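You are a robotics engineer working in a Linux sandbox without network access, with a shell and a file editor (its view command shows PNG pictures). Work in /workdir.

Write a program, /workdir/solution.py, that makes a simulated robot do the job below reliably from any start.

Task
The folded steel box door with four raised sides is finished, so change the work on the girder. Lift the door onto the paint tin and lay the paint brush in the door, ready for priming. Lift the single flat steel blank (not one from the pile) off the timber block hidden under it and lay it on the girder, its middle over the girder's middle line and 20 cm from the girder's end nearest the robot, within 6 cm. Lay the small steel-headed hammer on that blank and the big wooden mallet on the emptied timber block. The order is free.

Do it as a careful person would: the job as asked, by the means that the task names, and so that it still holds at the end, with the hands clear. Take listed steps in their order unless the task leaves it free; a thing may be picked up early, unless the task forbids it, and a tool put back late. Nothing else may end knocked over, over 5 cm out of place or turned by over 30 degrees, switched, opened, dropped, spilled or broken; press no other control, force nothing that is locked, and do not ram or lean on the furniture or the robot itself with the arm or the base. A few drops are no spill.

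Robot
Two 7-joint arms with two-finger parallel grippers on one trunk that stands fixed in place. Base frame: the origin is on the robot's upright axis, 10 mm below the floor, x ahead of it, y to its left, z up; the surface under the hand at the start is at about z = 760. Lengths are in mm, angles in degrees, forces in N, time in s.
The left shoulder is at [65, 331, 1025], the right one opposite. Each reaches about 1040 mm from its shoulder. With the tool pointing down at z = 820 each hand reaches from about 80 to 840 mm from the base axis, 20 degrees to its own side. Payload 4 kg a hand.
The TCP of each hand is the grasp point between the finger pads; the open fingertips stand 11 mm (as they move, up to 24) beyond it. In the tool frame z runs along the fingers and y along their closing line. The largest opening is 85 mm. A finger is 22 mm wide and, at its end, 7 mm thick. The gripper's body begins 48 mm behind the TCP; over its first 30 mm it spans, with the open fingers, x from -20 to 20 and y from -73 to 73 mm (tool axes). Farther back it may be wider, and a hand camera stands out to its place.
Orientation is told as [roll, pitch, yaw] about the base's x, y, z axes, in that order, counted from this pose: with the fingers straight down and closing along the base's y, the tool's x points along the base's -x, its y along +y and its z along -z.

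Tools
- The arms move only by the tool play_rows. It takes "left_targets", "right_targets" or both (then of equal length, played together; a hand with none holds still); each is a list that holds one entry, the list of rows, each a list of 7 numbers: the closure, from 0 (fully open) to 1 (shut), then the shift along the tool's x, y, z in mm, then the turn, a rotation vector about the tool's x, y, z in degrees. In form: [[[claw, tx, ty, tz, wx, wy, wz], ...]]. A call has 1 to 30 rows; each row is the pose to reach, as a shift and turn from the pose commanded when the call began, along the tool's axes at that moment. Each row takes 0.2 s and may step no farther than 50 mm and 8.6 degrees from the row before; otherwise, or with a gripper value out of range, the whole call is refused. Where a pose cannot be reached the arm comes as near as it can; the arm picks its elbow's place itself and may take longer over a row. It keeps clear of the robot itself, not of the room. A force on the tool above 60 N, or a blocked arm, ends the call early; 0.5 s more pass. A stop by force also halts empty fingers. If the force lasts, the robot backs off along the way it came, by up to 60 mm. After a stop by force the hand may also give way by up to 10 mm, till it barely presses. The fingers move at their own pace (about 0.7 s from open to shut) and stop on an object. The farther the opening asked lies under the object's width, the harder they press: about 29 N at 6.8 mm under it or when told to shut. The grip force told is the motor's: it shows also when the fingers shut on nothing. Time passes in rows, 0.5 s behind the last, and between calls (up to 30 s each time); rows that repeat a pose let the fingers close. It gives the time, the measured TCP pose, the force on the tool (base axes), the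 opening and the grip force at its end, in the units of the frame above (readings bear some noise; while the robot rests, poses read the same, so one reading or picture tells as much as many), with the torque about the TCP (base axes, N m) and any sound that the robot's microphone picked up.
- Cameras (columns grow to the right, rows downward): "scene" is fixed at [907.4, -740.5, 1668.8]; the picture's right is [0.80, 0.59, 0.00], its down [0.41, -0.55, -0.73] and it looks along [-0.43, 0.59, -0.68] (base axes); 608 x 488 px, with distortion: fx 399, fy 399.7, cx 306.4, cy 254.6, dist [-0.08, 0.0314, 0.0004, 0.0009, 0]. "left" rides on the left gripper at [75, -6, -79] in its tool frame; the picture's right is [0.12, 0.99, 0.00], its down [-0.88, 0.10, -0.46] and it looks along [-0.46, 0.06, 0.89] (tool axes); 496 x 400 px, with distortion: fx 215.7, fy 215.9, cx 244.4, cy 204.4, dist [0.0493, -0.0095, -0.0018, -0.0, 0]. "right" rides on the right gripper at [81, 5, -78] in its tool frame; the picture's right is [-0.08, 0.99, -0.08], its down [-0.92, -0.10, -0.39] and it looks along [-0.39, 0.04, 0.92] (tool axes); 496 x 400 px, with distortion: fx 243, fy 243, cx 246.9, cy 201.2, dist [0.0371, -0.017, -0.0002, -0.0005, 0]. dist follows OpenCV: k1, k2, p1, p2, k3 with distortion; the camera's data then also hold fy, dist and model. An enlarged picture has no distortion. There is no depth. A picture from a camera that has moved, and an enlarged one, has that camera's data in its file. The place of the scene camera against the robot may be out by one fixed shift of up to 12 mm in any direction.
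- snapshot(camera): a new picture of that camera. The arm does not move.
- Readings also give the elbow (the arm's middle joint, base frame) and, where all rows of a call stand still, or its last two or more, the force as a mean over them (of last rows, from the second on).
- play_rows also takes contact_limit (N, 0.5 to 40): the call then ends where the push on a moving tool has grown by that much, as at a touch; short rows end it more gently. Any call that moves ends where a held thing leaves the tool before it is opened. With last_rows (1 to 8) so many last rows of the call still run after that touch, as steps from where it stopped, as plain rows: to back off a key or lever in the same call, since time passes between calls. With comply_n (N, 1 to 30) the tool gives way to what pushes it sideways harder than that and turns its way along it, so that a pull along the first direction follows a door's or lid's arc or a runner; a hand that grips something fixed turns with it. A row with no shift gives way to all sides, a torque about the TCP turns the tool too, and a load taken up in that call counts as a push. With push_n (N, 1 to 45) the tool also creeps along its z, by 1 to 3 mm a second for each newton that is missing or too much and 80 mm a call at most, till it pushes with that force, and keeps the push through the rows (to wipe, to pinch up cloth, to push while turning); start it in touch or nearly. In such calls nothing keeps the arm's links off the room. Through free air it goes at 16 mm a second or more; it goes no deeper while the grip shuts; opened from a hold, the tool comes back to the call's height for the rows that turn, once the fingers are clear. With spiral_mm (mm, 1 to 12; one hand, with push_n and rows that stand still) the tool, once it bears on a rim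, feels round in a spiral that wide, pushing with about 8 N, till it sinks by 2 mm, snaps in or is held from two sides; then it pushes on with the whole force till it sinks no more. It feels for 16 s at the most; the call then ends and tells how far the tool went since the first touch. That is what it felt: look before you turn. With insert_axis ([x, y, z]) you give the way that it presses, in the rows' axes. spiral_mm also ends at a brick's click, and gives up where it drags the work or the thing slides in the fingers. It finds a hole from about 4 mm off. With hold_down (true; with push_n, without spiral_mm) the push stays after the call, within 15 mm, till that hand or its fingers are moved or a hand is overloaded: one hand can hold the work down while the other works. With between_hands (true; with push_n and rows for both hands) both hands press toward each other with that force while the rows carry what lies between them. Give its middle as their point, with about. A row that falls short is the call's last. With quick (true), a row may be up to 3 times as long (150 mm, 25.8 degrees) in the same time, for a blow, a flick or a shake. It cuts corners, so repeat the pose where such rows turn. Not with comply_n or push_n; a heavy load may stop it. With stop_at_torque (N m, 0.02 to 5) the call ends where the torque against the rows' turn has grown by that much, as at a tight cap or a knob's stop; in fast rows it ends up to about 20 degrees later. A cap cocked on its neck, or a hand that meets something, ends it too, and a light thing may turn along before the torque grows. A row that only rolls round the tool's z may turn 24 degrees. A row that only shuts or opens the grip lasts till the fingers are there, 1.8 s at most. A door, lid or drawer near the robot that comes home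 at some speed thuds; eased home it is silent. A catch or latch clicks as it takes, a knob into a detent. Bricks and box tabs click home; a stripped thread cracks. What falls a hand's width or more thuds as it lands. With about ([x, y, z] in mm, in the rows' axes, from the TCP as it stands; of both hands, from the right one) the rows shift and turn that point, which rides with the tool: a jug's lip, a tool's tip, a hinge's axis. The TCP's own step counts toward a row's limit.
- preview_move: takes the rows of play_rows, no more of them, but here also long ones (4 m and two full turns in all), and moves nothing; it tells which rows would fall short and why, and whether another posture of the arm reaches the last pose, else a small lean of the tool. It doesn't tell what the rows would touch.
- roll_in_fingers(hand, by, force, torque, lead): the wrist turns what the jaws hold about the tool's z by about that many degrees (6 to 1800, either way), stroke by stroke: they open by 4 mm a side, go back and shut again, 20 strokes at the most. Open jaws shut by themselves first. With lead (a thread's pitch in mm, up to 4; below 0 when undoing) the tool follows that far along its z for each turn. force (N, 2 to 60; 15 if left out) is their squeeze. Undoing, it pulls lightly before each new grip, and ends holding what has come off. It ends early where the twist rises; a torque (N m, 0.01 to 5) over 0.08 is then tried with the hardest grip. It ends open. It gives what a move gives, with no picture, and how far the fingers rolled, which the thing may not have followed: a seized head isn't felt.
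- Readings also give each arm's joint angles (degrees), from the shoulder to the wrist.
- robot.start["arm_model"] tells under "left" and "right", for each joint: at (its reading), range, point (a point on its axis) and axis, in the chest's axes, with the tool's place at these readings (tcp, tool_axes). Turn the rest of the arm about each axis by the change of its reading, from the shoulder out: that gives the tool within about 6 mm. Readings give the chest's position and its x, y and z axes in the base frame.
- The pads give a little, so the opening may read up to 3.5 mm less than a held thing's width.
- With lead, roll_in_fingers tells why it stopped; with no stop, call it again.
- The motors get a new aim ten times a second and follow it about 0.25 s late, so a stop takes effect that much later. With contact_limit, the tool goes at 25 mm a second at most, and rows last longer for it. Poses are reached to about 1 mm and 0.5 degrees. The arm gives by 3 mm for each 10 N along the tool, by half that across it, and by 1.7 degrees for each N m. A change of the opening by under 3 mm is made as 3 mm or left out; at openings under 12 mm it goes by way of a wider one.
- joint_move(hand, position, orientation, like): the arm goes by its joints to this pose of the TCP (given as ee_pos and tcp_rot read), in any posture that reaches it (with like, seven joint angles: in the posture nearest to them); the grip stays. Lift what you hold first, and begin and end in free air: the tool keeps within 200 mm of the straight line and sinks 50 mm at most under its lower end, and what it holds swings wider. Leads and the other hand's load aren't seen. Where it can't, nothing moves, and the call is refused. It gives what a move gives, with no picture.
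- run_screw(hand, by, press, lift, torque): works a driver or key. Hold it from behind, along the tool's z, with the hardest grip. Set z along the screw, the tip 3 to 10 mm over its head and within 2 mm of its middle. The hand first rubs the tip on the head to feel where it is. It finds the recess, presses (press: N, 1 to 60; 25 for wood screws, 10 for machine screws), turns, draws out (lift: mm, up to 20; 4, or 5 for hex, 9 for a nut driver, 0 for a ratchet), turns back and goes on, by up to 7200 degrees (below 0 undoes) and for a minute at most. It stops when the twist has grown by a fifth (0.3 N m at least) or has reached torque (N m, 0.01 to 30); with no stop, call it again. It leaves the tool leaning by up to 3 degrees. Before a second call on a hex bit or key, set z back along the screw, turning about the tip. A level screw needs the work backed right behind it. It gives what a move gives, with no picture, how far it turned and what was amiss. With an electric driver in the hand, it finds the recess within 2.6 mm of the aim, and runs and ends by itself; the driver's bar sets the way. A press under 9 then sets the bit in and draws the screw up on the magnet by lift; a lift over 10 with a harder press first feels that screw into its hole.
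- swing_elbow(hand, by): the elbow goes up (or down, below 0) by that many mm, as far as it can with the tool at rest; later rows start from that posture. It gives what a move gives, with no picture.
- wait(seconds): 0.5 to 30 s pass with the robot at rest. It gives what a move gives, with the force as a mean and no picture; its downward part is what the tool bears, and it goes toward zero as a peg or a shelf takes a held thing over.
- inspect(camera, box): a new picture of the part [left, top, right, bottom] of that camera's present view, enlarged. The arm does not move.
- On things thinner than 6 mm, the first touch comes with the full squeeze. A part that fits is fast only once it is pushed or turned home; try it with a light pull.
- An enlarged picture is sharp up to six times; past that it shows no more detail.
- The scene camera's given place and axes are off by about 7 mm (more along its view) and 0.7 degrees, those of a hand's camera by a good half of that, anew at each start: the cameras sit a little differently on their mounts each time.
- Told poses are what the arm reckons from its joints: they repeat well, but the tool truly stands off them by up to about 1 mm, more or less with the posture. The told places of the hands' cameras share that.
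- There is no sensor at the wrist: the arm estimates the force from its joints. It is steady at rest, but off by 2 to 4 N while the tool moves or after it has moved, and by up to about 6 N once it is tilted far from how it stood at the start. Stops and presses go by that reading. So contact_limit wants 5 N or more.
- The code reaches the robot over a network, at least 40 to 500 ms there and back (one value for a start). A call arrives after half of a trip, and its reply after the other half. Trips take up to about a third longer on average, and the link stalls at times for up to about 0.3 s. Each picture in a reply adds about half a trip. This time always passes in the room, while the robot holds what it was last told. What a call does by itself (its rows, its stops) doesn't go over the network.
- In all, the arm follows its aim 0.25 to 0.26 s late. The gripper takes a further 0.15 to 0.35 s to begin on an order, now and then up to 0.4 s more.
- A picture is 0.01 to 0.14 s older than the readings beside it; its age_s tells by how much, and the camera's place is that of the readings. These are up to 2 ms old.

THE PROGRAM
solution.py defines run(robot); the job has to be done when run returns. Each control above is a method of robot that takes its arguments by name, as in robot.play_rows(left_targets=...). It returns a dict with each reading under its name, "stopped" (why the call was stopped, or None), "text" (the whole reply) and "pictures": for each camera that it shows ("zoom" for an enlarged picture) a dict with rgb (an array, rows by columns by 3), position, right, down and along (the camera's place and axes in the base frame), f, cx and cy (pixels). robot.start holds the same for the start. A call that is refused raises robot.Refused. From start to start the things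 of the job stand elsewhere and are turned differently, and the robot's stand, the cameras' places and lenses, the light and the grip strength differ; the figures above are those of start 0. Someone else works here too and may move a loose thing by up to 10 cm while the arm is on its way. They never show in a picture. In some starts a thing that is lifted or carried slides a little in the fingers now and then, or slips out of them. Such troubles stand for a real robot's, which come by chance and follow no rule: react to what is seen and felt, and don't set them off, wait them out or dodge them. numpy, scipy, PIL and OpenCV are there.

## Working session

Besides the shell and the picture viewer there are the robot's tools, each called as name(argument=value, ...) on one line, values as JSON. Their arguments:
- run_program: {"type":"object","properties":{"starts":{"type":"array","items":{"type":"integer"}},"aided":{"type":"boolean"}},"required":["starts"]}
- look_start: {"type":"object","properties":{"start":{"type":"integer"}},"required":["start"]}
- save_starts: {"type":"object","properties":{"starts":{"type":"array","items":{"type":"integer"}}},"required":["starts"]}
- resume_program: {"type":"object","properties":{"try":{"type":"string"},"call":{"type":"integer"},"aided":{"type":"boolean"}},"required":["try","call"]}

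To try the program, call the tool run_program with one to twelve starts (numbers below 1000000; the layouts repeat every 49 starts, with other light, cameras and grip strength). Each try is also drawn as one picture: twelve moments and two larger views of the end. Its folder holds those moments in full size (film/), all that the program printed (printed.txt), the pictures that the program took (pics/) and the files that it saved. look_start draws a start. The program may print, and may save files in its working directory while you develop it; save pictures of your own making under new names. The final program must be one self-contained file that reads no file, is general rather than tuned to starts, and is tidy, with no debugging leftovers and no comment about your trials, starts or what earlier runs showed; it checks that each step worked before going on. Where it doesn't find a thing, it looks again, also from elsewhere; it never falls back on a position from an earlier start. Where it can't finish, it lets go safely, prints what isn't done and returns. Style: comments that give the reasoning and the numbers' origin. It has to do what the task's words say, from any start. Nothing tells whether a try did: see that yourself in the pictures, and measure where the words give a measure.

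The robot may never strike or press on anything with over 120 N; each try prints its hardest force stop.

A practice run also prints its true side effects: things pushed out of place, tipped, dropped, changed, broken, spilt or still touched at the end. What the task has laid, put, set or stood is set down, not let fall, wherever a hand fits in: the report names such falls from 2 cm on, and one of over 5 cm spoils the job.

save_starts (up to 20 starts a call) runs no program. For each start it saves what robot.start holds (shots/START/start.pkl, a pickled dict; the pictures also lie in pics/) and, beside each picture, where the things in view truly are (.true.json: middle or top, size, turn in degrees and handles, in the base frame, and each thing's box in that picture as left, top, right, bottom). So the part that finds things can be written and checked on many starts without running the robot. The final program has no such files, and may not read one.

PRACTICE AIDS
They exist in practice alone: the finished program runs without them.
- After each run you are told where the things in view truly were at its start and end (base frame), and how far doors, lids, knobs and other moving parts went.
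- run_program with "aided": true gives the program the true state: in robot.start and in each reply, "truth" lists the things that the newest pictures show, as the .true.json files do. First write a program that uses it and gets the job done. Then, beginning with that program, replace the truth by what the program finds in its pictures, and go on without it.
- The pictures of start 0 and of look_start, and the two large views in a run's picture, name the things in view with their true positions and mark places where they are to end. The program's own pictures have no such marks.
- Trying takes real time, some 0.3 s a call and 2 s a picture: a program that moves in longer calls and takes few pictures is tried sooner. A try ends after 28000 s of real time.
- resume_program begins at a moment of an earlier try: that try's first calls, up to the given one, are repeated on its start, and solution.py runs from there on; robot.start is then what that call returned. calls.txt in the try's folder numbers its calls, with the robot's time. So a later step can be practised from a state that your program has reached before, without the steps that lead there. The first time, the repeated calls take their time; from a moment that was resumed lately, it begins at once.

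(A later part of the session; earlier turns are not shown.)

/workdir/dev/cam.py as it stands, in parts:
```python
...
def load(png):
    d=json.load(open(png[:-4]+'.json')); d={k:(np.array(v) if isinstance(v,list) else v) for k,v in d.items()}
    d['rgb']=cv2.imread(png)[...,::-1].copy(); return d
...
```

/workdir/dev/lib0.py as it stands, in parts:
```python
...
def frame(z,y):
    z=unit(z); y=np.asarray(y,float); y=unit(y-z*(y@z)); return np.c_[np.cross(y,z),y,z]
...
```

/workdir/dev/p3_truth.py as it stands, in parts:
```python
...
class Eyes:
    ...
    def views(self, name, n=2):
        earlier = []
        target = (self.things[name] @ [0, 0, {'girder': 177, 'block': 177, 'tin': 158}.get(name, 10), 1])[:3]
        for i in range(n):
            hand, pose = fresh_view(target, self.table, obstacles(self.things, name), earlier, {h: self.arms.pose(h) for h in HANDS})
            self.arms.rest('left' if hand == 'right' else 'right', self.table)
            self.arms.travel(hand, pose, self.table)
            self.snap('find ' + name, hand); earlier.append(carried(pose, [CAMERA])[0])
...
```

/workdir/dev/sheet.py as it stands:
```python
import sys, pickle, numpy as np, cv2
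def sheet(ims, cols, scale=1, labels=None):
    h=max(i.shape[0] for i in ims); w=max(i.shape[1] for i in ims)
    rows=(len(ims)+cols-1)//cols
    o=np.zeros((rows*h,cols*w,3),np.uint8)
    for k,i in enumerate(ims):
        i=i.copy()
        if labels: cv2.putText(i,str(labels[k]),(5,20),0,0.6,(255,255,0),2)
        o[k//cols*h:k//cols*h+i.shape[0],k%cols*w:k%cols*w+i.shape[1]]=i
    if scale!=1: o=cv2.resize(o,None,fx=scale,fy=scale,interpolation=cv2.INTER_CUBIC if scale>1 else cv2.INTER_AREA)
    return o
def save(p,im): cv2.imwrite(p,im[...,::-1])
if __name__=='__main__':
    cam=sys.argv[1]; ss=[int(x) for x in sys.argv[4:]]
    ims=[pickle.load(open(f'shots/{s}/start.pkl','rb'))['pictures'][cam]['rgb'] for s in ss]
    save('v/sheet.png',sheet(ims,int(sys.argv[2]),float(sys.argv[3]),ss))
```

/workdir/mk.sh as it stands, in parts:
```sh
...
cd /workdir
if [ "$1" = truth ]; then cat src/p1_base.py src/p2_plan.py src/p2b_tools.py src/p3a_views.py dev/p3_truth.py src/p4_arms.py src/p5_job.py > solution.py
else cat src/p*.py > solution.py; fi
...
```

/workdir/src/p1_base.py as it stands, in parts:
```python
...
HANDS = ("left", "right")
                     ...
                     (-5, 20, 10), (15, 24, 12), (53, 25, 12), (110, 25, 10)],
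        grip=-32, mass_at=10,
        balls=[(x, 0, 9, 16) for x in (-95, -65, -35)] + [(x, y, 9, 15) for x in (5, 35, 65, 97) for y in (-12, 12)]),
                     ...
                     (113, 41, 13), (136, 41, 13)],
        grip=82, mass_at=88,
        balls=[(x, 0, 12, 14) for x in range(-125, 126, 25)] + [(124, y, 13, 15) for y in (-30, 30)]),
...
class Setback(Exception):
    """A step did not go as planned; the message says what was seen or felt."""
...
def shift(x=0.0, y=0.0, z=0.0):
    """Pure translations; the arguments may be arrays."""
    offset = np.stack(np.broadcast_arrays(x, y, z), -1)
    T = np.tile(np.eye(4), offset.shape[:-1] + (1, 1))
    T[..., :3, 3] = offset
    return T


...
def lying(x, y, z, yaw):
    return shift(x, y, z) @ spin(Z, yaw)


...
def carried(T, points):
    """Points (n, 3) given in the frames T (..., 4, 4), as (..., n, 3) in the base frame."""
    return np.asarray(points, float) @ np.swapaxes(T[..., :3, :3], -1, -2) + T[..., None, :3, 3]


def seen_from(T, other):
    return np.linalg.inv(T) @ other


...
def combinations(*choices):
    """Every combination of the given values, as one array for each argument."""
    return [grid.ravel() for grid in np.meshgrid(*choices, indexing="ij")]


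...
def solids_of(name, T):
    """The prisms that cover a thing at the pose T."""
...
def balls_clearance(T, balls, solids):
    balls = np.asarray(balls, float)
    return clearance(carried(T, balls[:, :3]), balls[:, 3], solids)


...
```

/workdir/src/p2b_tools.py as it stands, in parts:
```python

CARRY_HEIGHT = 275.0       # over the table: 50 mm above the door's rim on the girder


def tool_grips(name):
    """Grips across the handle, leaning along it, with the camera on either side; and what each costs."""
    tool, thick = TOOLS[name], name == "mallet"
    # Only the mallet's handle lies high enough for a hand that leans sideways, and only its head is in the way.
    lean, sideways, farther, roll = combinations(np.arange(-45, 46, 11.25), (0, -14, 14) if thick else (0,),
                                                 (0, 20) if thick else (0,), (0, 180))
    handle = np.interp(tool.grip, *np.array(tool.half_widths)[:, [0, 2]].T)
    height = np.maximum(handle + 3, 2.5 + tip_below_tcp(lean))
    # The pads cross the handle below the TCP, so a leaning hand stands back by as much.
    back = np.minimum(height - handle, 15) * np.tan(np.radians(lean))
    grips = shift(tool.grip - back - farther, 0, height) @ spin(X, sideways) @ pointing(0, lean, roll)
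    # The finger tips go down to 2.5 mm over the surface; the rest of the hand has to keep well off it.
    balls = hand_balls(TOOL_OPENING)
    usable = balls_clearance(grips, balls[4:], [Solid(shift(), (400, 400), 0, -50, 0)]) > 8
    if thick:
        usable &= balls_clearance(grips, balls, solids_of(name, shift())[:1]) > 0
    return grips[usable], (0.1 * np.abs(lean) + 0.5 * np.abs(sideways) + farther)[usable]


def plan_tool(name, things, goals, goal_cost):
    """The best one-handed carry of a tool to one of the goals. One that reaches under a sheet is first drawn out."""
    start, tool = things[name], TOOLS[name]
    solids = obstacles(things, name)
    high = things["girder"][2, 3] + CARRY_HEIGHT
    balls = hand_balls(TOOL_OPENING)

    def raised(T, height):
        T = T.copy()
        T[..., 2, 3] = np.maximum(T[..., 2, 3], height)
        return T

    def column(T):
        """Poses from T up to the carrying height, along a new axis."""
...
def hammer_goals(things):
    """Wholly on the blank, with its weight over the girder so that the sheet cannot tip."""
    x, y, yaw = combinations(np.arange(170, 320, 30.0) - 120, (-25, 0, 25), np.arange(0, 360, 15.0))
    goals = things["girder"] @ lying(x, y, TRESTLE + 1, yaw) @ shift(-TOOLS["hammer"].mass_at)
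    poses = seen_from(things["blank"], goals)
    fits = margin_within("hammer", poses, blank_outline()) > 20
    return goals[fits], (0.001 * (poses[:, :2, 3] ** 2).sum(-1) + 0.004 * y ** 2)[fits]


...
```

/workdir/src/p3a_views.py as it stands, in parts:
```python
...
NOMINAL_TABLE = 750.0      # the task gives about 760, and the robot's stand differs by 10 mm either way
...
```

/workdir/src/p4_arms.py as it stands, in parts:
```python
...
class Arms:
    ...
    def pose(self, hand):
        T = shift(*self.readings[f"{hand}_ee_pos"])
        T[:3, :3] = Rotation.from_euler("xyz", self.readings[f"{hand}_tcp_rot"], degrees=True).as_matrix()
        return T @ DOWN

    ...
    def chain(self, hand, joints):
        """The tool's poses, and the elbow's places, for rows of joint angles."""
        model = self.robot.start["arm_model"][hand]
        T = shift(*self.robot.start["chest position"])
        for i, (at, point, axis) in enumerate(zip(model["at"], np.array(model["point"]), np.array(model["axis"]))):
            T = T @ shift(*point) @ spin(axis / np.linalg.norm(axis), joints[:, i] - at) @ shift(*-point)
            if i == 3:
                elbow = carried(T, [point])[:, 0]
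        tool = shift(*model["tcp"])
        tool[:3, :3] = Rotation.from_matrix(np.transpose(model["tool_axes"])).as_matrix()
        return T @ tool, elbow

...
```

run_program(starts=[4], aided=true)

```text
start 4: the program ran to its end; ended at 315 s after 106 calls; force stops 0; side effects: none; picture: runs/011_start4/film.png
truly, at the start (base frame, mm): folded box door middle [756.0, -63.0, 925.0], turned -92.0 degrees; paint tin middle [769.0, -494.0, 826.0], turned -3.0 degrees; paint brush middle [368.0, -140.0, 756.0], turned 115.0 degrees; sheet metal blank middle [668.0, 319.0, 925.0], turned -92.0 degrees; steel girder middle [1391.0, -79.0, 836.0], turned -92.0 degrees; ball-pein hammer middle [417.0, -490.0, 759.0], turned -146.0 degrees; wooden mallet middle [291.0, 238.0, 779.0], turned -93.0 degrees; timber block middle [668.0, 319.0, 836.0], turned -92.0 degrees; lock end hem of the folded box door middle [588.0, -58.0, 965.0], turned to 172.0 degrees (shut 0.0, open 90.0); lock end flange of the folded box door middle [588.0, -58.0, 948.0], turned to 90.0 degrees (shut 0.0, open 90.0); lock end hem of the seventh blank middle [448.0, 326.0, 925.0], turned to 0.0 degrees (shut 0.0, open 90.0); lock end flange of the seventh blank middle [477.0, 325.0, 925.0], turned to 0.0 degrees (shut 0.0, open 90.0); right side hem of the seventh blank middle [662.0, 129.0, 925.0], turned to 0.0 degrees (shut 0.0, open 90.0); right side flange of the seventh blank middle [663.0, 158.0, 925.0], turned to 0.0 degrees (shut 0.0, open 90.0); right side hem of the folded box door middle [752.0, -201.0, 965.0], turned to 172.0 degrees (shut 0.0, open 90.0); right side flange of the folded box door middle [752.0, -201.0, 948.0], turned to 90.0 degrees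 (shut 0.0, open 90.0)
truly, at the end (base frame, mm): folded box door middle [756.0, -63.0, 925.0], turned -92.0 degrees; paint tin middle [769.0, -494.0, 826.0], turned -3.0 degrees; paint brush middle [369.0, -141.0, 756.0], turned 116.0 degrees; sheet metal blank middle [668.0, 319.0, 925.0], turned -92.0 degrees; steel girder middle [1391.0, -79.0, 836.0], turned -92.0 degrees; ball-pein hammer middle [422.0, -480.0, 759.0], turned -146.0 degrees; wooden mallet middle [291.0, 243.0, 779.0], turned -93.0 degrees; timber block middle [668.0, 319.0, 836.0], turned -92.0 degrees; lock end hem of the folded box door middle [588.0, -58.0, 965.0], turned to 172.0 degrees (shut 0.0, open 90.0); lock end flange of the folded box door middle [588.0, -58.0, 948.0], turned to 90.0 degrees (shut 0.0, open 90.0); lock end hem of the seventh blank middle [448.0, 326.0, 925.0], turned to 0.0 degrees (shut 0.0, open 90.0); lock end flange of the seventh blank middle [477.0, 325.0, 925.0], turned to 0.0 degrees (shut 0.0, open 90.0); right side hem of the seventh blank middle [662.0, 129.0, 925.0], turned to 0.0 degrees (shut 0.0, open 90.0); left side hem of the seventh blank middle [674.0, 510.0, 925.0], turned to -0.0 degrees (shut 0.0, open 90.0); left side flange of the seventh blank middle [673.0, 481.0, 925.0], turned to -0.0 degrees (shut 0.0, open 90.0); right side hem of the folded box door middle [752.0, -201.0, 965.0], turned to 172.0 degrees (shut 0.0, open 90.0)
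truly, parts that move: lock end hem of the folded box door turns from 0 (shut) to 90 (open) degrees: 172 at the start, 172 to 172 on the way, 172 at the end; lock end flange of the folded box door turns from 0 (shut) to 90 (open) degrees: 90 at the start, 90 to 90 on the way, 90 at the end; lock end hem of the seventh blank turns from 0 (shut) to 90 (open) degrees: 0 at the start, 0 to 0 on the way, 0 at the end; lock end flange of the seventh blank turns from 0 (shut) to 90 (open) degrees: 0 at the start, 0 to 0 on the way, 0 at the end; right side hem of the seventh blank turns from 0 (shut) to 90 (open) degrees: 0 at the start, 0 to 0 on the way, 0 at the end; right side flange of the seventh blank turns from 0 (shut) to 90 (open) degrees: 0 at the start, 0 to 0 on the way, 0 at the end; right side hem of the folded box door turns from 0 (shut) to 90 (open) degrees: 172 at the start, 172 to 172 on the way, 172 at the end; right side flange of the folded box door turns from 0 (shut) to 90 (open) degrees: 90 at the start, 90 to 90 on the way, 90 at the end
hammer 66 room 124 None w 22.2 g 21.1 tilt 54 dz -33.0 z [ 0.  0. -1.] x [-1. -0. -0.]
   back [-8.6 -0.2  0. ]
hammer 50 room 130 None w 23.8 g 20.8 tilt 50 dz -20.0 z [ 0.  0. -1.] x [-1. -0. -0.]
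   back [-1.1 -1.6  0. ]
hammer 34 room 129 None w 25.0 g 20.7 tilt 1 dz 12.0 z [-0.  0. -1.] x [-1.  0.  0.]
   back [-0.6 -0.8  0. ]
hammer 18 room 129 None w 25.0 g 21.3 tilt 1 dz 11.0 z [ 0.  0. -1.] x [-1. -0. -0.]
   back [ 0.5 -2.8  0. ]
mallet 64 room 85 None w 26.5 g 21.4 tilt 41 dz 70.0 z [ 0.  0. -1.] x [-1.  0. -0.]
   back [-5.  -0.3  0. ]
brush -32 room 122 None w 28.1 g 21.0 tilt 0 dz 9.0 z [ 0. -0. -1.] x [ 1. -0.  0.]
   back [-0.4 -0.9  0. ]
brush 30 room 129 None w 50.7 g 20.8 tilt 1 dz 8.0 z [ 0.  0. -1.] x [1. 0. 0.]
   back [-0.9  0.4  0. ]
```

```bash
cd /workdir
python - <<'EOF'
import sys; sys.path.insert(0,'dev'); from ed import *
sub('src/p1_base.py',("grip=82, mass_at=88","grip=22, mass_at=22"),("grip=-32, mass_at=10","grip=-32, mass_at=20"))
sub('src/p2b_tools.py',("np.arange(170, 320, 30.0) - 120","np.arange(110, 261, 30.0)"),
("""        usable &= balls_clearance(grips, balls, solids_of(name, shift())[:1]) > 0
    return grips[usable], (0.1 * np.abs(lean) + 0.5 * np.abs(sideways) + farther)[usable]
""","""        # Its head is too thick for the fingers, so it is held off balance and tips until the handle meets the hand:
        # by 41 degrees on the camera's side, by 54 on the other. A hand that leans that way lessens the tipping.
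        tipping = np.where(roll, 41, 54) - lean
        usable &= (tipping < 65) & (balls_clearance(grips, balls, solids_of(name, shift())[:1]) > 0)
        cost += 0.15 * tipping
    return grips[usable], cost[usable]
"""),
("""    if thick:
        # Its""","""    cost = 0.1 * np.abs(lean) + 0.5 * np.abs(sideways) + farther
    if thick:
        # Its"""),
("""    high = things["girder"][2, 3] + CARRY_HEIGHT
""","""    high = things["girder"][2, 3] + CARRY_HEIGHT + (MALLET_DROOP if name == "mallet" else 0)
"""),
("""rim on the girder
""","""rim on the girder
MALLET_DROOP = 50.0        # of its head, as it tips in the fingers
"""))
EOF
cat > dev/lg.py <<'EOF'
import pickle,cv2,numpy as np
def log(d):
    L=pickle.load(open(d+'/log.pkl','rb'))
    for e in L: e['pic']['rgb']=cv2.imdecode(e['pic']['rgb'],1)
    return L
if __name__=='__main__':
    import sys; from sheet import *
    L=log(sys.argv[1]); S=[(i,e) for i,e in enumerate(L) if any(e['tag'].startswith(a) or a==str(i) for a in sys.argv[4:])]
    save('v/sheet.png',sheet([e['pic']['rgb'] for i,e in S],int(sys.argv[2]),float(sys.argv[3]),[f"{i} {e['tag']} {e['hand'][0]}" for i,e in S]))
EOF
python dev/lg.py runs/009_start29 4 1 survey 0 1
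```

```text
(no output)
```

View /workdir/v/sheet.png

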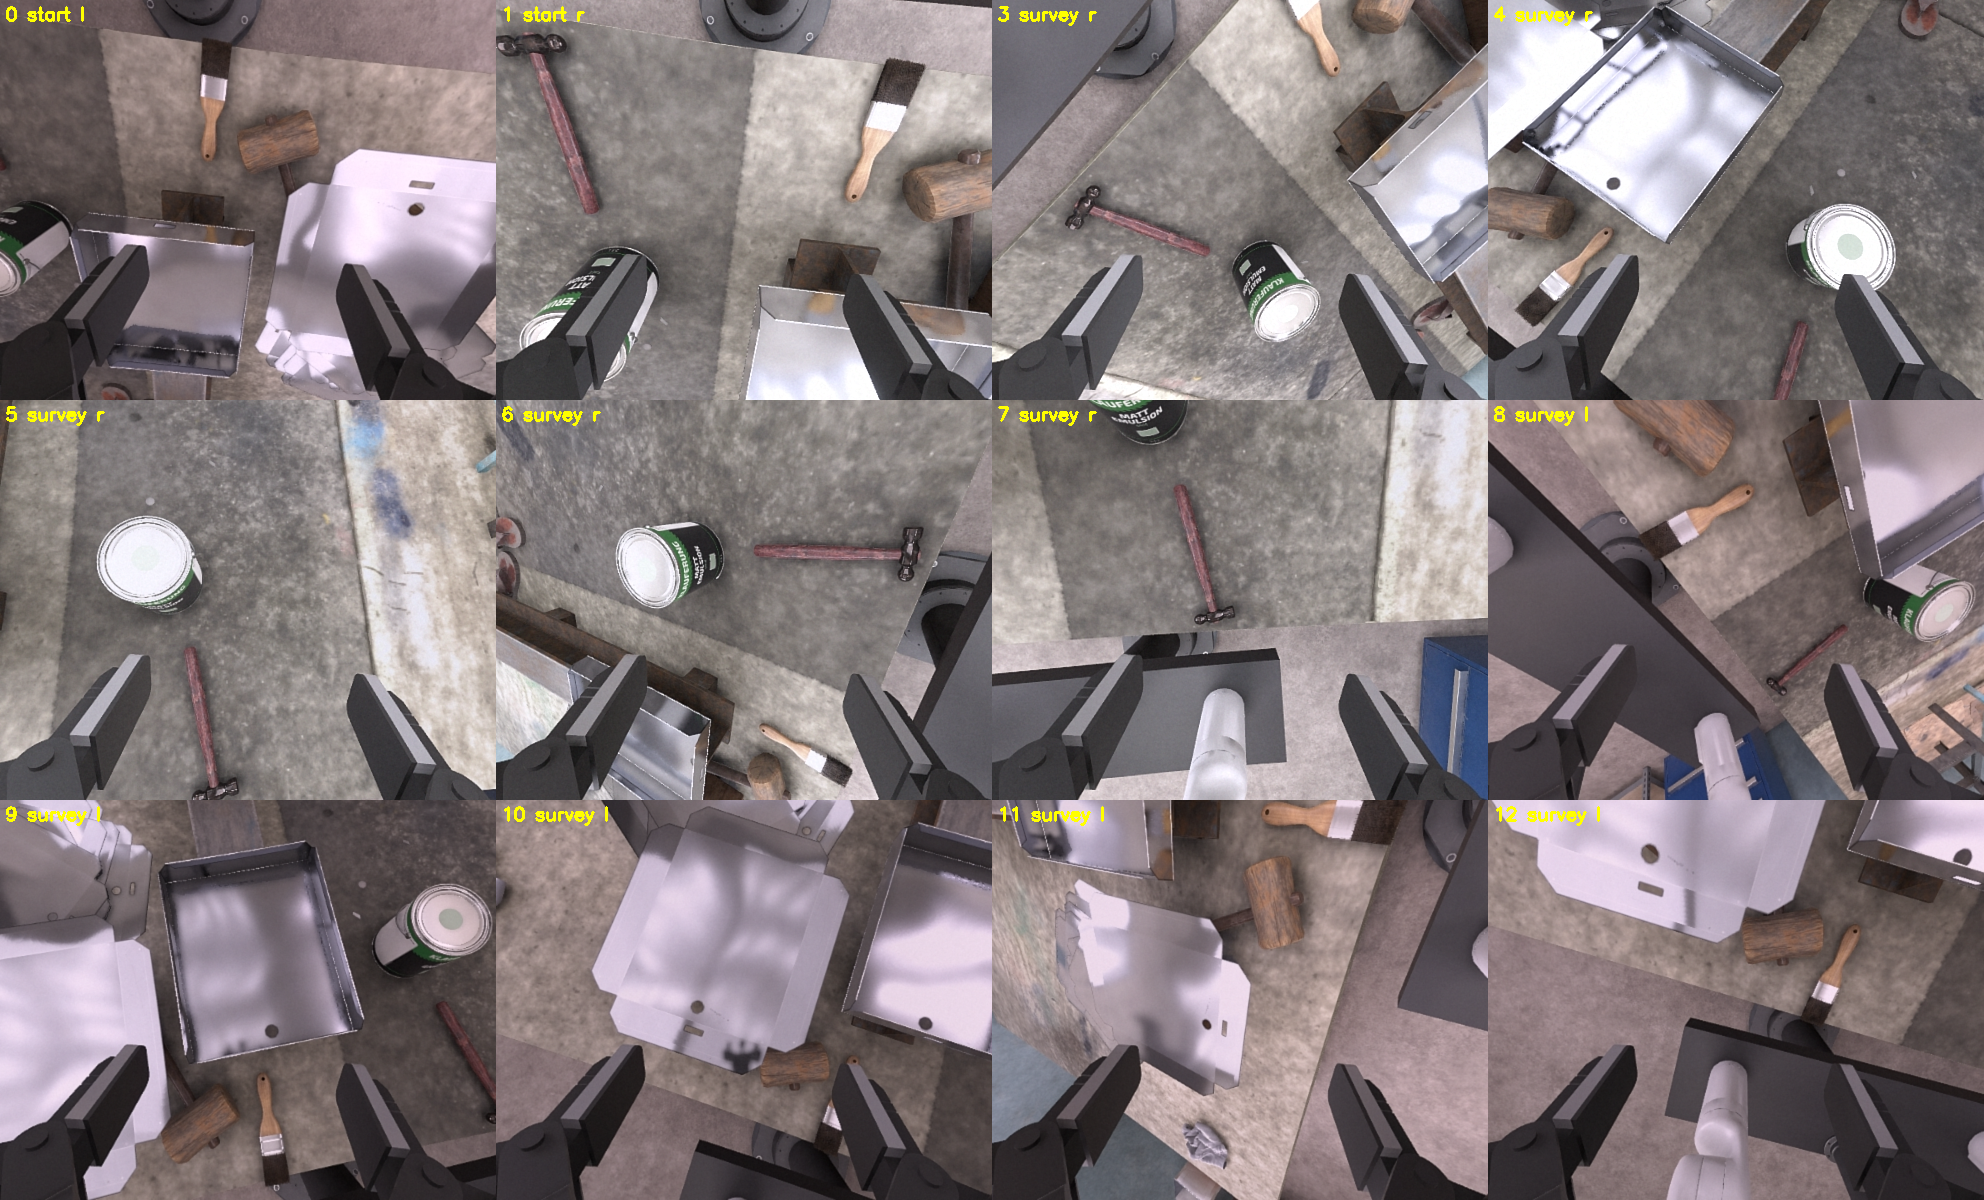

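```bash
cd /workdir && cat > src/p3b_pictures.py <<'EOF'


# ---------------------------------------------------------------- pictures
def blurred(image, sigma):
    return cv2.GaussianBlur(image, (0, 0), sigma)


def nudge(six):
    """A small change of pose: a shift in mm and a rotation vector in degrees."""
    T = shift(*six[:3])
    T[:3, :3] = Rotation.from_rotvec(six[3:], degrees=True).as_matrix()
    return T


def corners_of(solid, above):
    """Points whose convex hull is the part of the solid above this height."""
    turn = np.radians(np.arange(15, 360, 30))
    ring = np.c_[np.cos(turn), np.sin(turn)]
    ring = np.sign(ring) * solid.half + ring * (solid.radius + 3)
    low = max(solid.low, above - solid.frame[2, 3])
    return carried(solid.frame, [(x, y, z) for x, y in ring for z in (low, solid.high)])


class View:
    """A hand camera's picture without its distortion, as brightness, redness and yellowness.

    These are logarithms, so that their steps at an edge depend neither on the light nor on a colour cast."""

    def __init__(self, picture, hand, tool, opening):
        self.hand = hand
        self.told = shift(*picture["position"])
        self.told[:3, :3] = Rotation.from_matrix(np.transpose([picture[k] for k in ("right", "down", "along")])).as_matrix()
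        self.camera = self.told
        self.K = np.array([[picture["f"], 0, picture["cx"]], [0, picture.get("fy", picture["f"]), picture["cy"]], [0, 0, 1]])
        rgb = np.asarray(picture["rgb"], np.float32)
        maps = cv2.initUndistortRectifyMap(self.K, np.array(picture.get("dist", np.zeros(5))), None, self.K,
                                           rgb.shape[1::-1], cv2.CV_32FC1)
        # 20 grey levels are added so that the grain of dark parts is not blown up.
        r, g, b = np.moveaxis(cv2.remap(np.log(rgb + 20), *maps, cv2.INTER_CUBIC, borderMode=cv2.BORDER_REPLICATE), -1, 0)
        self.image = np.dstack([(r + g + b) / 3, 3 * (r - g), 2 * (g - b)])
        self.free = cv2.remap(np.ones(rgb.shape[:2], np.uint8), *maps, cv2.INTER_NEAREST)
        self.free = cv2.erode(self.free, np.ones((5, 5), np.uint8), borderValue=0)
        half, tip = opening / 2, np.interp(opening, (0, 40, 70, 85), (28, 26, 20, 15))
        finger = [(x, half + y, tip + z) for x in (-14, 14) for y, z in ((-4, 0), (11, 0), (-4, -48), (24, -48))]
        link = [(x, y, z) for x in (-22, 22) for y, z in ((half, tip - 40), (half + 34, tip - 50), (-5, -55), (78, -80))]
        for part, side in itertools.product((finger, link), (1, -1)):
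            self.cover(self.free, carried(tool, np.array(part) * [1, side, 1]))

    def pixels(self, points):
        """Where points (..., 3) appear. Those behind the camera end up far outside the picture."""
        local = (points - self.camera[:3, 3]) @ self.camera[:3, :3]
        return local[..., :2] / np.maximum(local[..., 2:], 0.5) * np.diag(self.K)[:2] + self.K[:2, 2]

    def cover(self, mask, points):
        """Strike the convex hull of these points off the mask."""
        if ((points - self.camera[:3, 3]) @ self.camera[:3, 2]).max() > 0:
            cv2.fillConvexPoly(mask, cv2.convexHull(np.clip(self.pixels(points), -3e4, 3e4).round().astype(np.int32)), 0)

    def unhidden(self, solids, height):
        """The mask of where neither the fingers nor these solids hide what lies at this height."""
        mask = self.free.copy()
        for solid in solids:
            if solid.frame[2, 3] + solid.high > height + 10:
                self.cover(mask, corners_of(solid, height))
        return mask

    def from_above(self, chart, mask):
        """Picture and mask laid out on a chart."""
        to_camera = seen_from(self.camera, shift(*chart.corner))[:3, [0, 1, 3]] * [chart.step, chart.step, 1]
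        image, mask = (cv2.warpPerspective(source, self.K @ to_camera, chart.size, flags=how | cv2.WARP_INVERSE_MAP)
                       for source, how in ((self.image, cv2.INTER_LINEAR), (mask, cv2.INTER_NEAREST)))
        rows, columns = np.indices(mask.shape, sparse=True)
        return image, mask * (to_camera[2, 0] * columns + to_camera[2, 1] * rows + to_camera[2, 2] > 0)


# A level grid of cells `step` mm wide; its columns run along x and its rows along y.
Chart = namedtuple("Chart", "corner step size")
WORK_AREA = ((120, -850), (1100, 900))     # what the arms can reach, and half a sheet more


def chart_of(area, height, step):
    low, high = np.array(area, float)
    return Chart(np.r_[low, height], step, tuple(int(n) for n in (high - low) / step))


def table_matches(views, table, reach):
    """Patches of the table's grain that two views share, up to `reach` cells from where they are expected.

    Gives the two views' numbers (n, 2) and the rays to the patch in their cameras' frames (n, 2, 3)."""
    chart, half = chart_of(WORK_AREA, table, 2.0), 13
    grains, usable = [], []
    for view in views:
        image, mask = view.from_above(chart, view.free)
        grain = blurred(image[..., 0], 1) - blurred(image[..., 0], 4)
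        grains.append(np.tanh(grain / 0.03))        # so that one strong edge does not outvote the grain
        usable.append(cv2.erode(mask, np.ones((2 * (half + reach) + 1,) * 2, np.uint8), borderValue=0)[::20, ::20])
    pairs, rays = [], []
    for a, b in itertools.combinations(range(len(views)), 2):
        for row, column in 20 * np.argwhere(usable[a] & usable[b]):
            patch, around = (grains[i][row - r:row + r + 1, column - r:column + r + 1] for i, r in ((a, half), (b, half + reach)))
            likeness = cv2.matchTemplate(around, patch, cv2.TM_CCOEFF_NORMED)
            v, u = np.unravel_index(likeness.argmax(), likeness.shape)
            if likeness[v, u] < 0.65 or min(u, v) == 0 or max(u, v) == 2 * reach or (likeness > likeness[v, u] - 0.15).sum() > 20:
                continue
            # The top of a parabola through the peak and its neighbours, along each axis.
            peak = [at + (p[2] - p[0]) / (4 * p[1] - 2 * p[0] - 2 * p[2] + 1e-9) - reach
                    for at, p in ((u, likeness[v, u - 1:u + 2]), (v, likeness[v - 1:v + 2, u]))]
            places = chart.corner + chart.step * np.array([(column, row, 0), (column + peak[0], row + peak[1], 0)])
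            pairs.append((a, b))
            rays.append([(place - views[i].camera[:3, 3]) @ views[i].camera[:3, :3] for i, place in zip((a, b), places)])
    return np.array(pairs), np.array(rays)


def calibrate(views):
    """The table's height, and how each hand's camera sits off its told pose, such that all views agree on the table.

    The task gives 4 mm and 0.4 degrees for the mounts, and up to 1 mm for each told pose."""
    spread = np.array([[3] * 3 + [0.3] * 3] * 2 + [[0.4] * 3 + [0.03] * 3] * len(views))

    def unpacked(x):
        errors = [nudge(six) for six in x[1:].reshape(-1, 6) * spread]
        mounts = dict(zip(HANDS, errors))
        cameras = [view.told @ mounts[view.hand] @ error for view, error in zip(views, errors[2:])]
        return NOMINAL_TABLE + 15 * x[0], mounts, np.array(cameras)

    def gaps(x):
        table, _, cameras = unpacked(x)
        origins, sights = cameras[pairs, :3, 3], np.einsum("npij,npj->npi", cameras[pairs, :3, :3], rays)
        places = origins[..., :2] + sights[..., :2] * (table - origins[..., 2:]) / sights[..., 2:]
        return places[:, 0] - places[:, 1]

    x = np.zeros(1 + spread.size)
    for reach, tolerances in ((14, (12, 6, 3, 2, 1)), (4, (1, 0.7, 0.7))):
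        pairs, rays = table_matches(views, unpacked(x)[0], reach)
        if len(pairs) < 60:
            raise Setback("too little of the table was seen to find its height")
        slopes = np.transpose([(gaps(x + 0.01 * unit) - gaps(x)).ravel() / 0.01 for unit in np.eye(len(x))])
        for tolerance in np.repeat(tolerances, 2):
            # Patches on the things, not on the table, stay apart and so lose their weight.
            gap = gaps(x)
            weight = np.repeat(tolerance ** 2 / (tolerance ** 2 + (gap ** 2).sum(-1)) ** 2, 2)
            x -= np.linalg.solve(slopes.T * weight @ slopes + np.eye(len(x)), slopes.T * weight @ gap.ravel() + x)
        table, mounts, cameras = unpacked(x)
        for view, camera in zip(views, cameras):
            view.camera = camera
    calibrate.info = (len(pairs), np.median(np.linalg.norm(gap, axis=-1)), x, np.bincount(pairs.ravel()))
    return table, mounts
EOF
cat > dev/pe.py <<'EOF'
import sys,time,glob,os; sys.path.insert(0,'dev')
for f in sorted(glob.glob('src/p[1-4]*.py')): exec(compile(open(f).read(),f,'exec'))
from lg import log
from sheet import sheet,save
np.set_printoptions(precision=1,suppress=True,linewidth=200)
NAMES = {'door':('folded box door',90),'blank':('sheet metal blank',90),'block':('timber block',90),'tin':('paint tin',0),'brush':('paint brush',0),'hammer':('ball-pein hammer',0),'mallet':('wooden mallet',0)}
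def view_of(e):
    v=View(e['pic'],e['hand'],e['poses'][e['hand']],e['widths'][e['hand']]); v.rgb=cv2.undistort(e['pic']['rgb'],v.K,np.array(e['pic']['dist'])); return v
def true_things(e):
    raw=e['raw']; table=raw['steel girder']['foot_top_z'][0]; o={'girder':e['girder']}
    for k,(n,dy) in NAMES.items():
        if n not in raw: continue
        t=raw[n]; z={'door':t['centre'][2]-1,'blank':t['centre'][2]-1,'brush':t['centre'][2]-9,'hammer':t['centre'][2]-12,'mallet':t['centre'][2]-32}.get(k,table)
        if abs(z-table)<4: z=table
        o[k]=lying(*t['centre'][:2],z,t['yaw']+dy)
    return table,o
def survey_of(L): return [e for e in L if e['tag'] in('start','survey') and e['hand']!='scene']
EOF
cat > dev/c1.py <<'EOF'
exec(open('dev/pe.py').read())
for d in sys.argv[1:]:
    L=log(d); S=survey_of(L); V=[view_of(e) for e in S]; t0=time.time()
    table,m=calibrate(V); n,med,x,cnt=calibrate.info
    print(d,'err %.1f'%(table-true_things(S[0])[0]),n,'%.2f'%med,x[1:7],x[7:13],'rms',x[13:].reshape(-1,6).std(0),cnt,'%.1fs'%(time.time()-t0))
save('v/sheet.png',sheet([(v.rgb*(0.5+0.5*v.free[...,None])+[60,0,0]*(1-v.free[...,None])).astype(np.uint8) for v in [V[0],V[1]]+[view_of(e) for e in L if e['tag'].startswith(('confirm door','over'))][:6]],4,0.7))
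EOF
export OMP_NUM_THREADS=1; python dev/c1.py runs/008_* runs/009_*
```

```text
runs/008_start1 err 0.7 6411 0.27 [ 0.7  0.8 -0.1  0.8  0.6  0.8] [ 1.   2.1 -0.8  1.1  0.2  0.9] rms [0.4 0.4 0.9 1.1 0.8 0.7] [1245 1488 1368  843  911 1312 1197 1423  985  391  770  889] 4.0s
runs/008_start24 err 2.5 2702 0.20 [-0.3 -0.3  0.1 -0.  -0.6 -1.6] [ 0.2  2.6  0.6  2.4 -1.5 -0. ] rms [0.9 1.3 0.4 1.4 0.9 1. ] [110 955 736 440 669 652 874 609 359] 1.7s
runs/008_start26 err -0.0 3093 0.28 [ 1.8 -1.2 -1.5 -0.2  0.5 -1. ] [-0.3  1.5 -2.  -1.  -0.1  1.2] rms [0.4 0.7 0.3 0.6 0.6 0.6] [728 891 695 140 357 708 659 600 375 133 441 459] 3.0s
runs/008_start37 err -2.1 2340 0.29 [-0.9 -1.4 -1.8 -0.3 -0.3  1.3] [-0.7  0.1 -0.3 -1.1  0.9 -0.8] rms [0.4 0.5 0.4 0.6 0.3 0.4] [389 732 545 150 430 535 572 466 227  75 359 200] 2.8s
runs/008_start42 err 0.3 1759 0.26 [-0.1 -0.4  2.  -0.9 -1.3  0.8] [ 0.8 -0.3 -1.1 -0.9 -0.4 -0.6] rms [0.6 0.4 0.4 0.9 0.6 0.5] [214 696 389 189 412 514 631 233 240] 2.1s
runs/008_start43 err -0.9 2092 0.34 [ 0.  -1.8  0.  -0.3  0.2  0.6] [ 0.3  0.4 -0.6 -0.9  1.1 -0.8] rms [0.6 0.7 0.5 0.9 1.  0.7] [432 638 523 133 388 460 547 443 191  24 251 154] 2.3s
runs/009_start24 err 1.7 3491 0.24 [-0.4 -0.6  0.2 -0.3 -0.5 -1.6] [ 0.2  2.4  0.9  2.2 -1.4  0. ] rms [0.8 0.8 0.4 0.9 1.  1. ] [ 172 1125  915  696  793  977  629  698  571   62   73  271] 3.1s
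runs/009_start29 err 1.4 3186 0.27 [ 0.3 -0.8  1.4 -0.6 -1.2  0.2] [-0.6  0.6  2.1 -0.1 -0.5 -1. ] rms [0.8 0.7 0.5 1.3 1.1 0.9] [604 699 843 550 580 854 561 670 401 125 144 341] 3.0s
runs/009_start37 err -1.4 2772 0.29 [-1.  -1.3 -2.1 -0.2 -0.1  1.2] [-0.7  0.1 -0.5 -1.2  1.  -0.9] rms [0.2 0.3 0.4 0.5 0.7 0.4] [389 796 756 338 581 742 466 477 390 130 134 345] 3.4s
runs/009_start42 err -0.4 2203 0.26 [-0.1 -0.6  1.9 -0.9 -1.1  0.8] [ 0.6 -0.4 -0.8 -0.9 -0.4 -0.8] rms [0.5 0.3 0.5 0.5 0.9 0.7] [264 632 467 326 533 576 492 231 360 252 106 167] 3.9s
```

View /workdir/v/sheet.png

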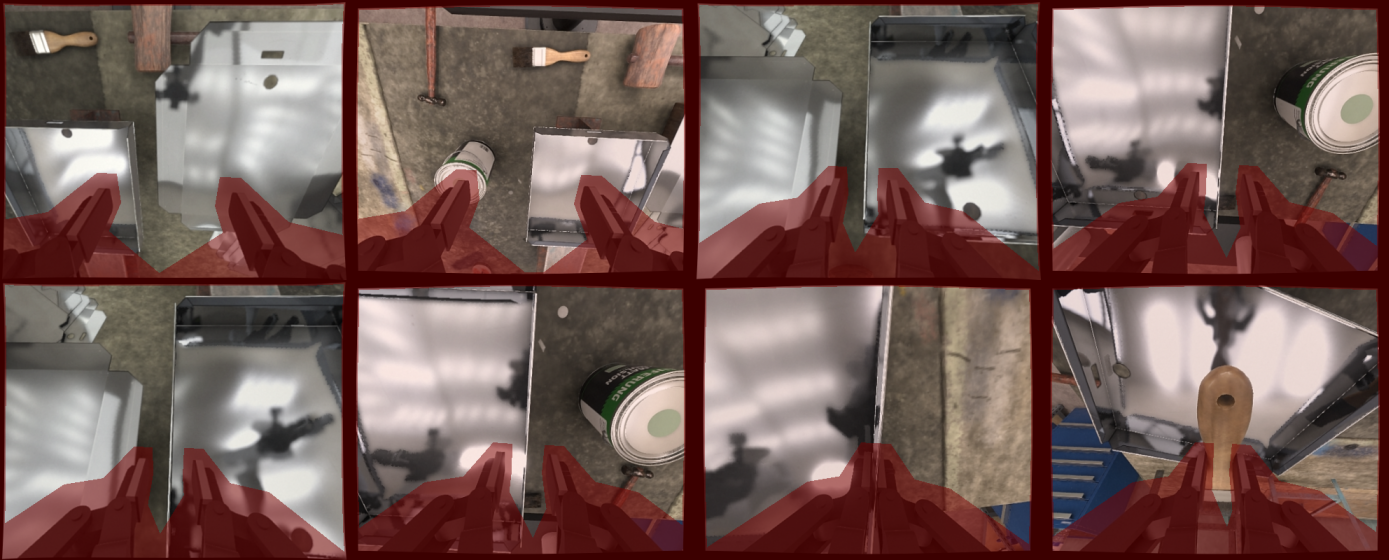

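```bash
cd /workdir && cat >> dev/pe.py <<'EOF'
import pickle
def cal(d):
    """log, views (calibrated), table"""
    L=[e for e in log(d) if e['hand']!='scene']; V=[view_of(e) for e in L]; n=len(survey_of(L)); f=d+'/cal.pkl'
    if not os.path.exists(f):
        table,m=calibrate(V[:n]); pickle.dump((table,m,[v.camera for v in V[:n]]),open(f,'wb'))
    table,m,c=pickle.load(open(f,'rb'))
    for i,v in enumerate(V): v.camera=c[i] if i<n else v.told@m[v.hand]
    return L,V,n,table
def crop(v,T,hx,hy,s,im=None):
    y,x=np.mgrid[hy:-hy:-s,-hx:hx:s]; p=v.pixels(carried(T,np.stack([x,y,0*x],-1))).astype(np.float32)
    return cv2.remap(v.rgb if im is None else im,p[...,0],p[...,1],cv2.INTER_CUBIC),cv2.remap(v.free,p[...,0],p[...,1],cv2.INTER_NEAREST)
EOF
cat > dev/c2.py <<'EOF'
exec(open('dev/pe.py').read())
ims=[]
for d in sys.argv[1:]:
    L,V,n,table=cal(d); tt,th=true_things(L[n-1])
    for name,h,hx in (('tin',158,100),('brush',9,130),('hammer',12,160),('mallet',35,200)):
        T=th[name]@shift(z=h+table-tt)
        cs=[crop(v,T,hx,hx/2,hx/200,v.image) for v in V[:n]]
        cs=[(c-np.median(v.image[v.free>0],0),m) for (c,m),v in zip(cs,V) if m.mean()>0.8]
        if not cs: ims.append(np.zeros((200,400,3),np.uint8)); continue
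        c=np.median([c for c,m in cs],0)
        ims.append(np.clip(128+100*np.dstack([c[...,0]+c[...,1],c[...,0],c[...,0]-c[...,2]]),0,255).astype(np.uint8))
save('v/sheet.png',sheet(ims,4,1))
EOF
export OMP_NUM_THREADS=1; python dev/c2.py runs/008_start{1,26,43} runs/009_*
```

```text
(no output)
```

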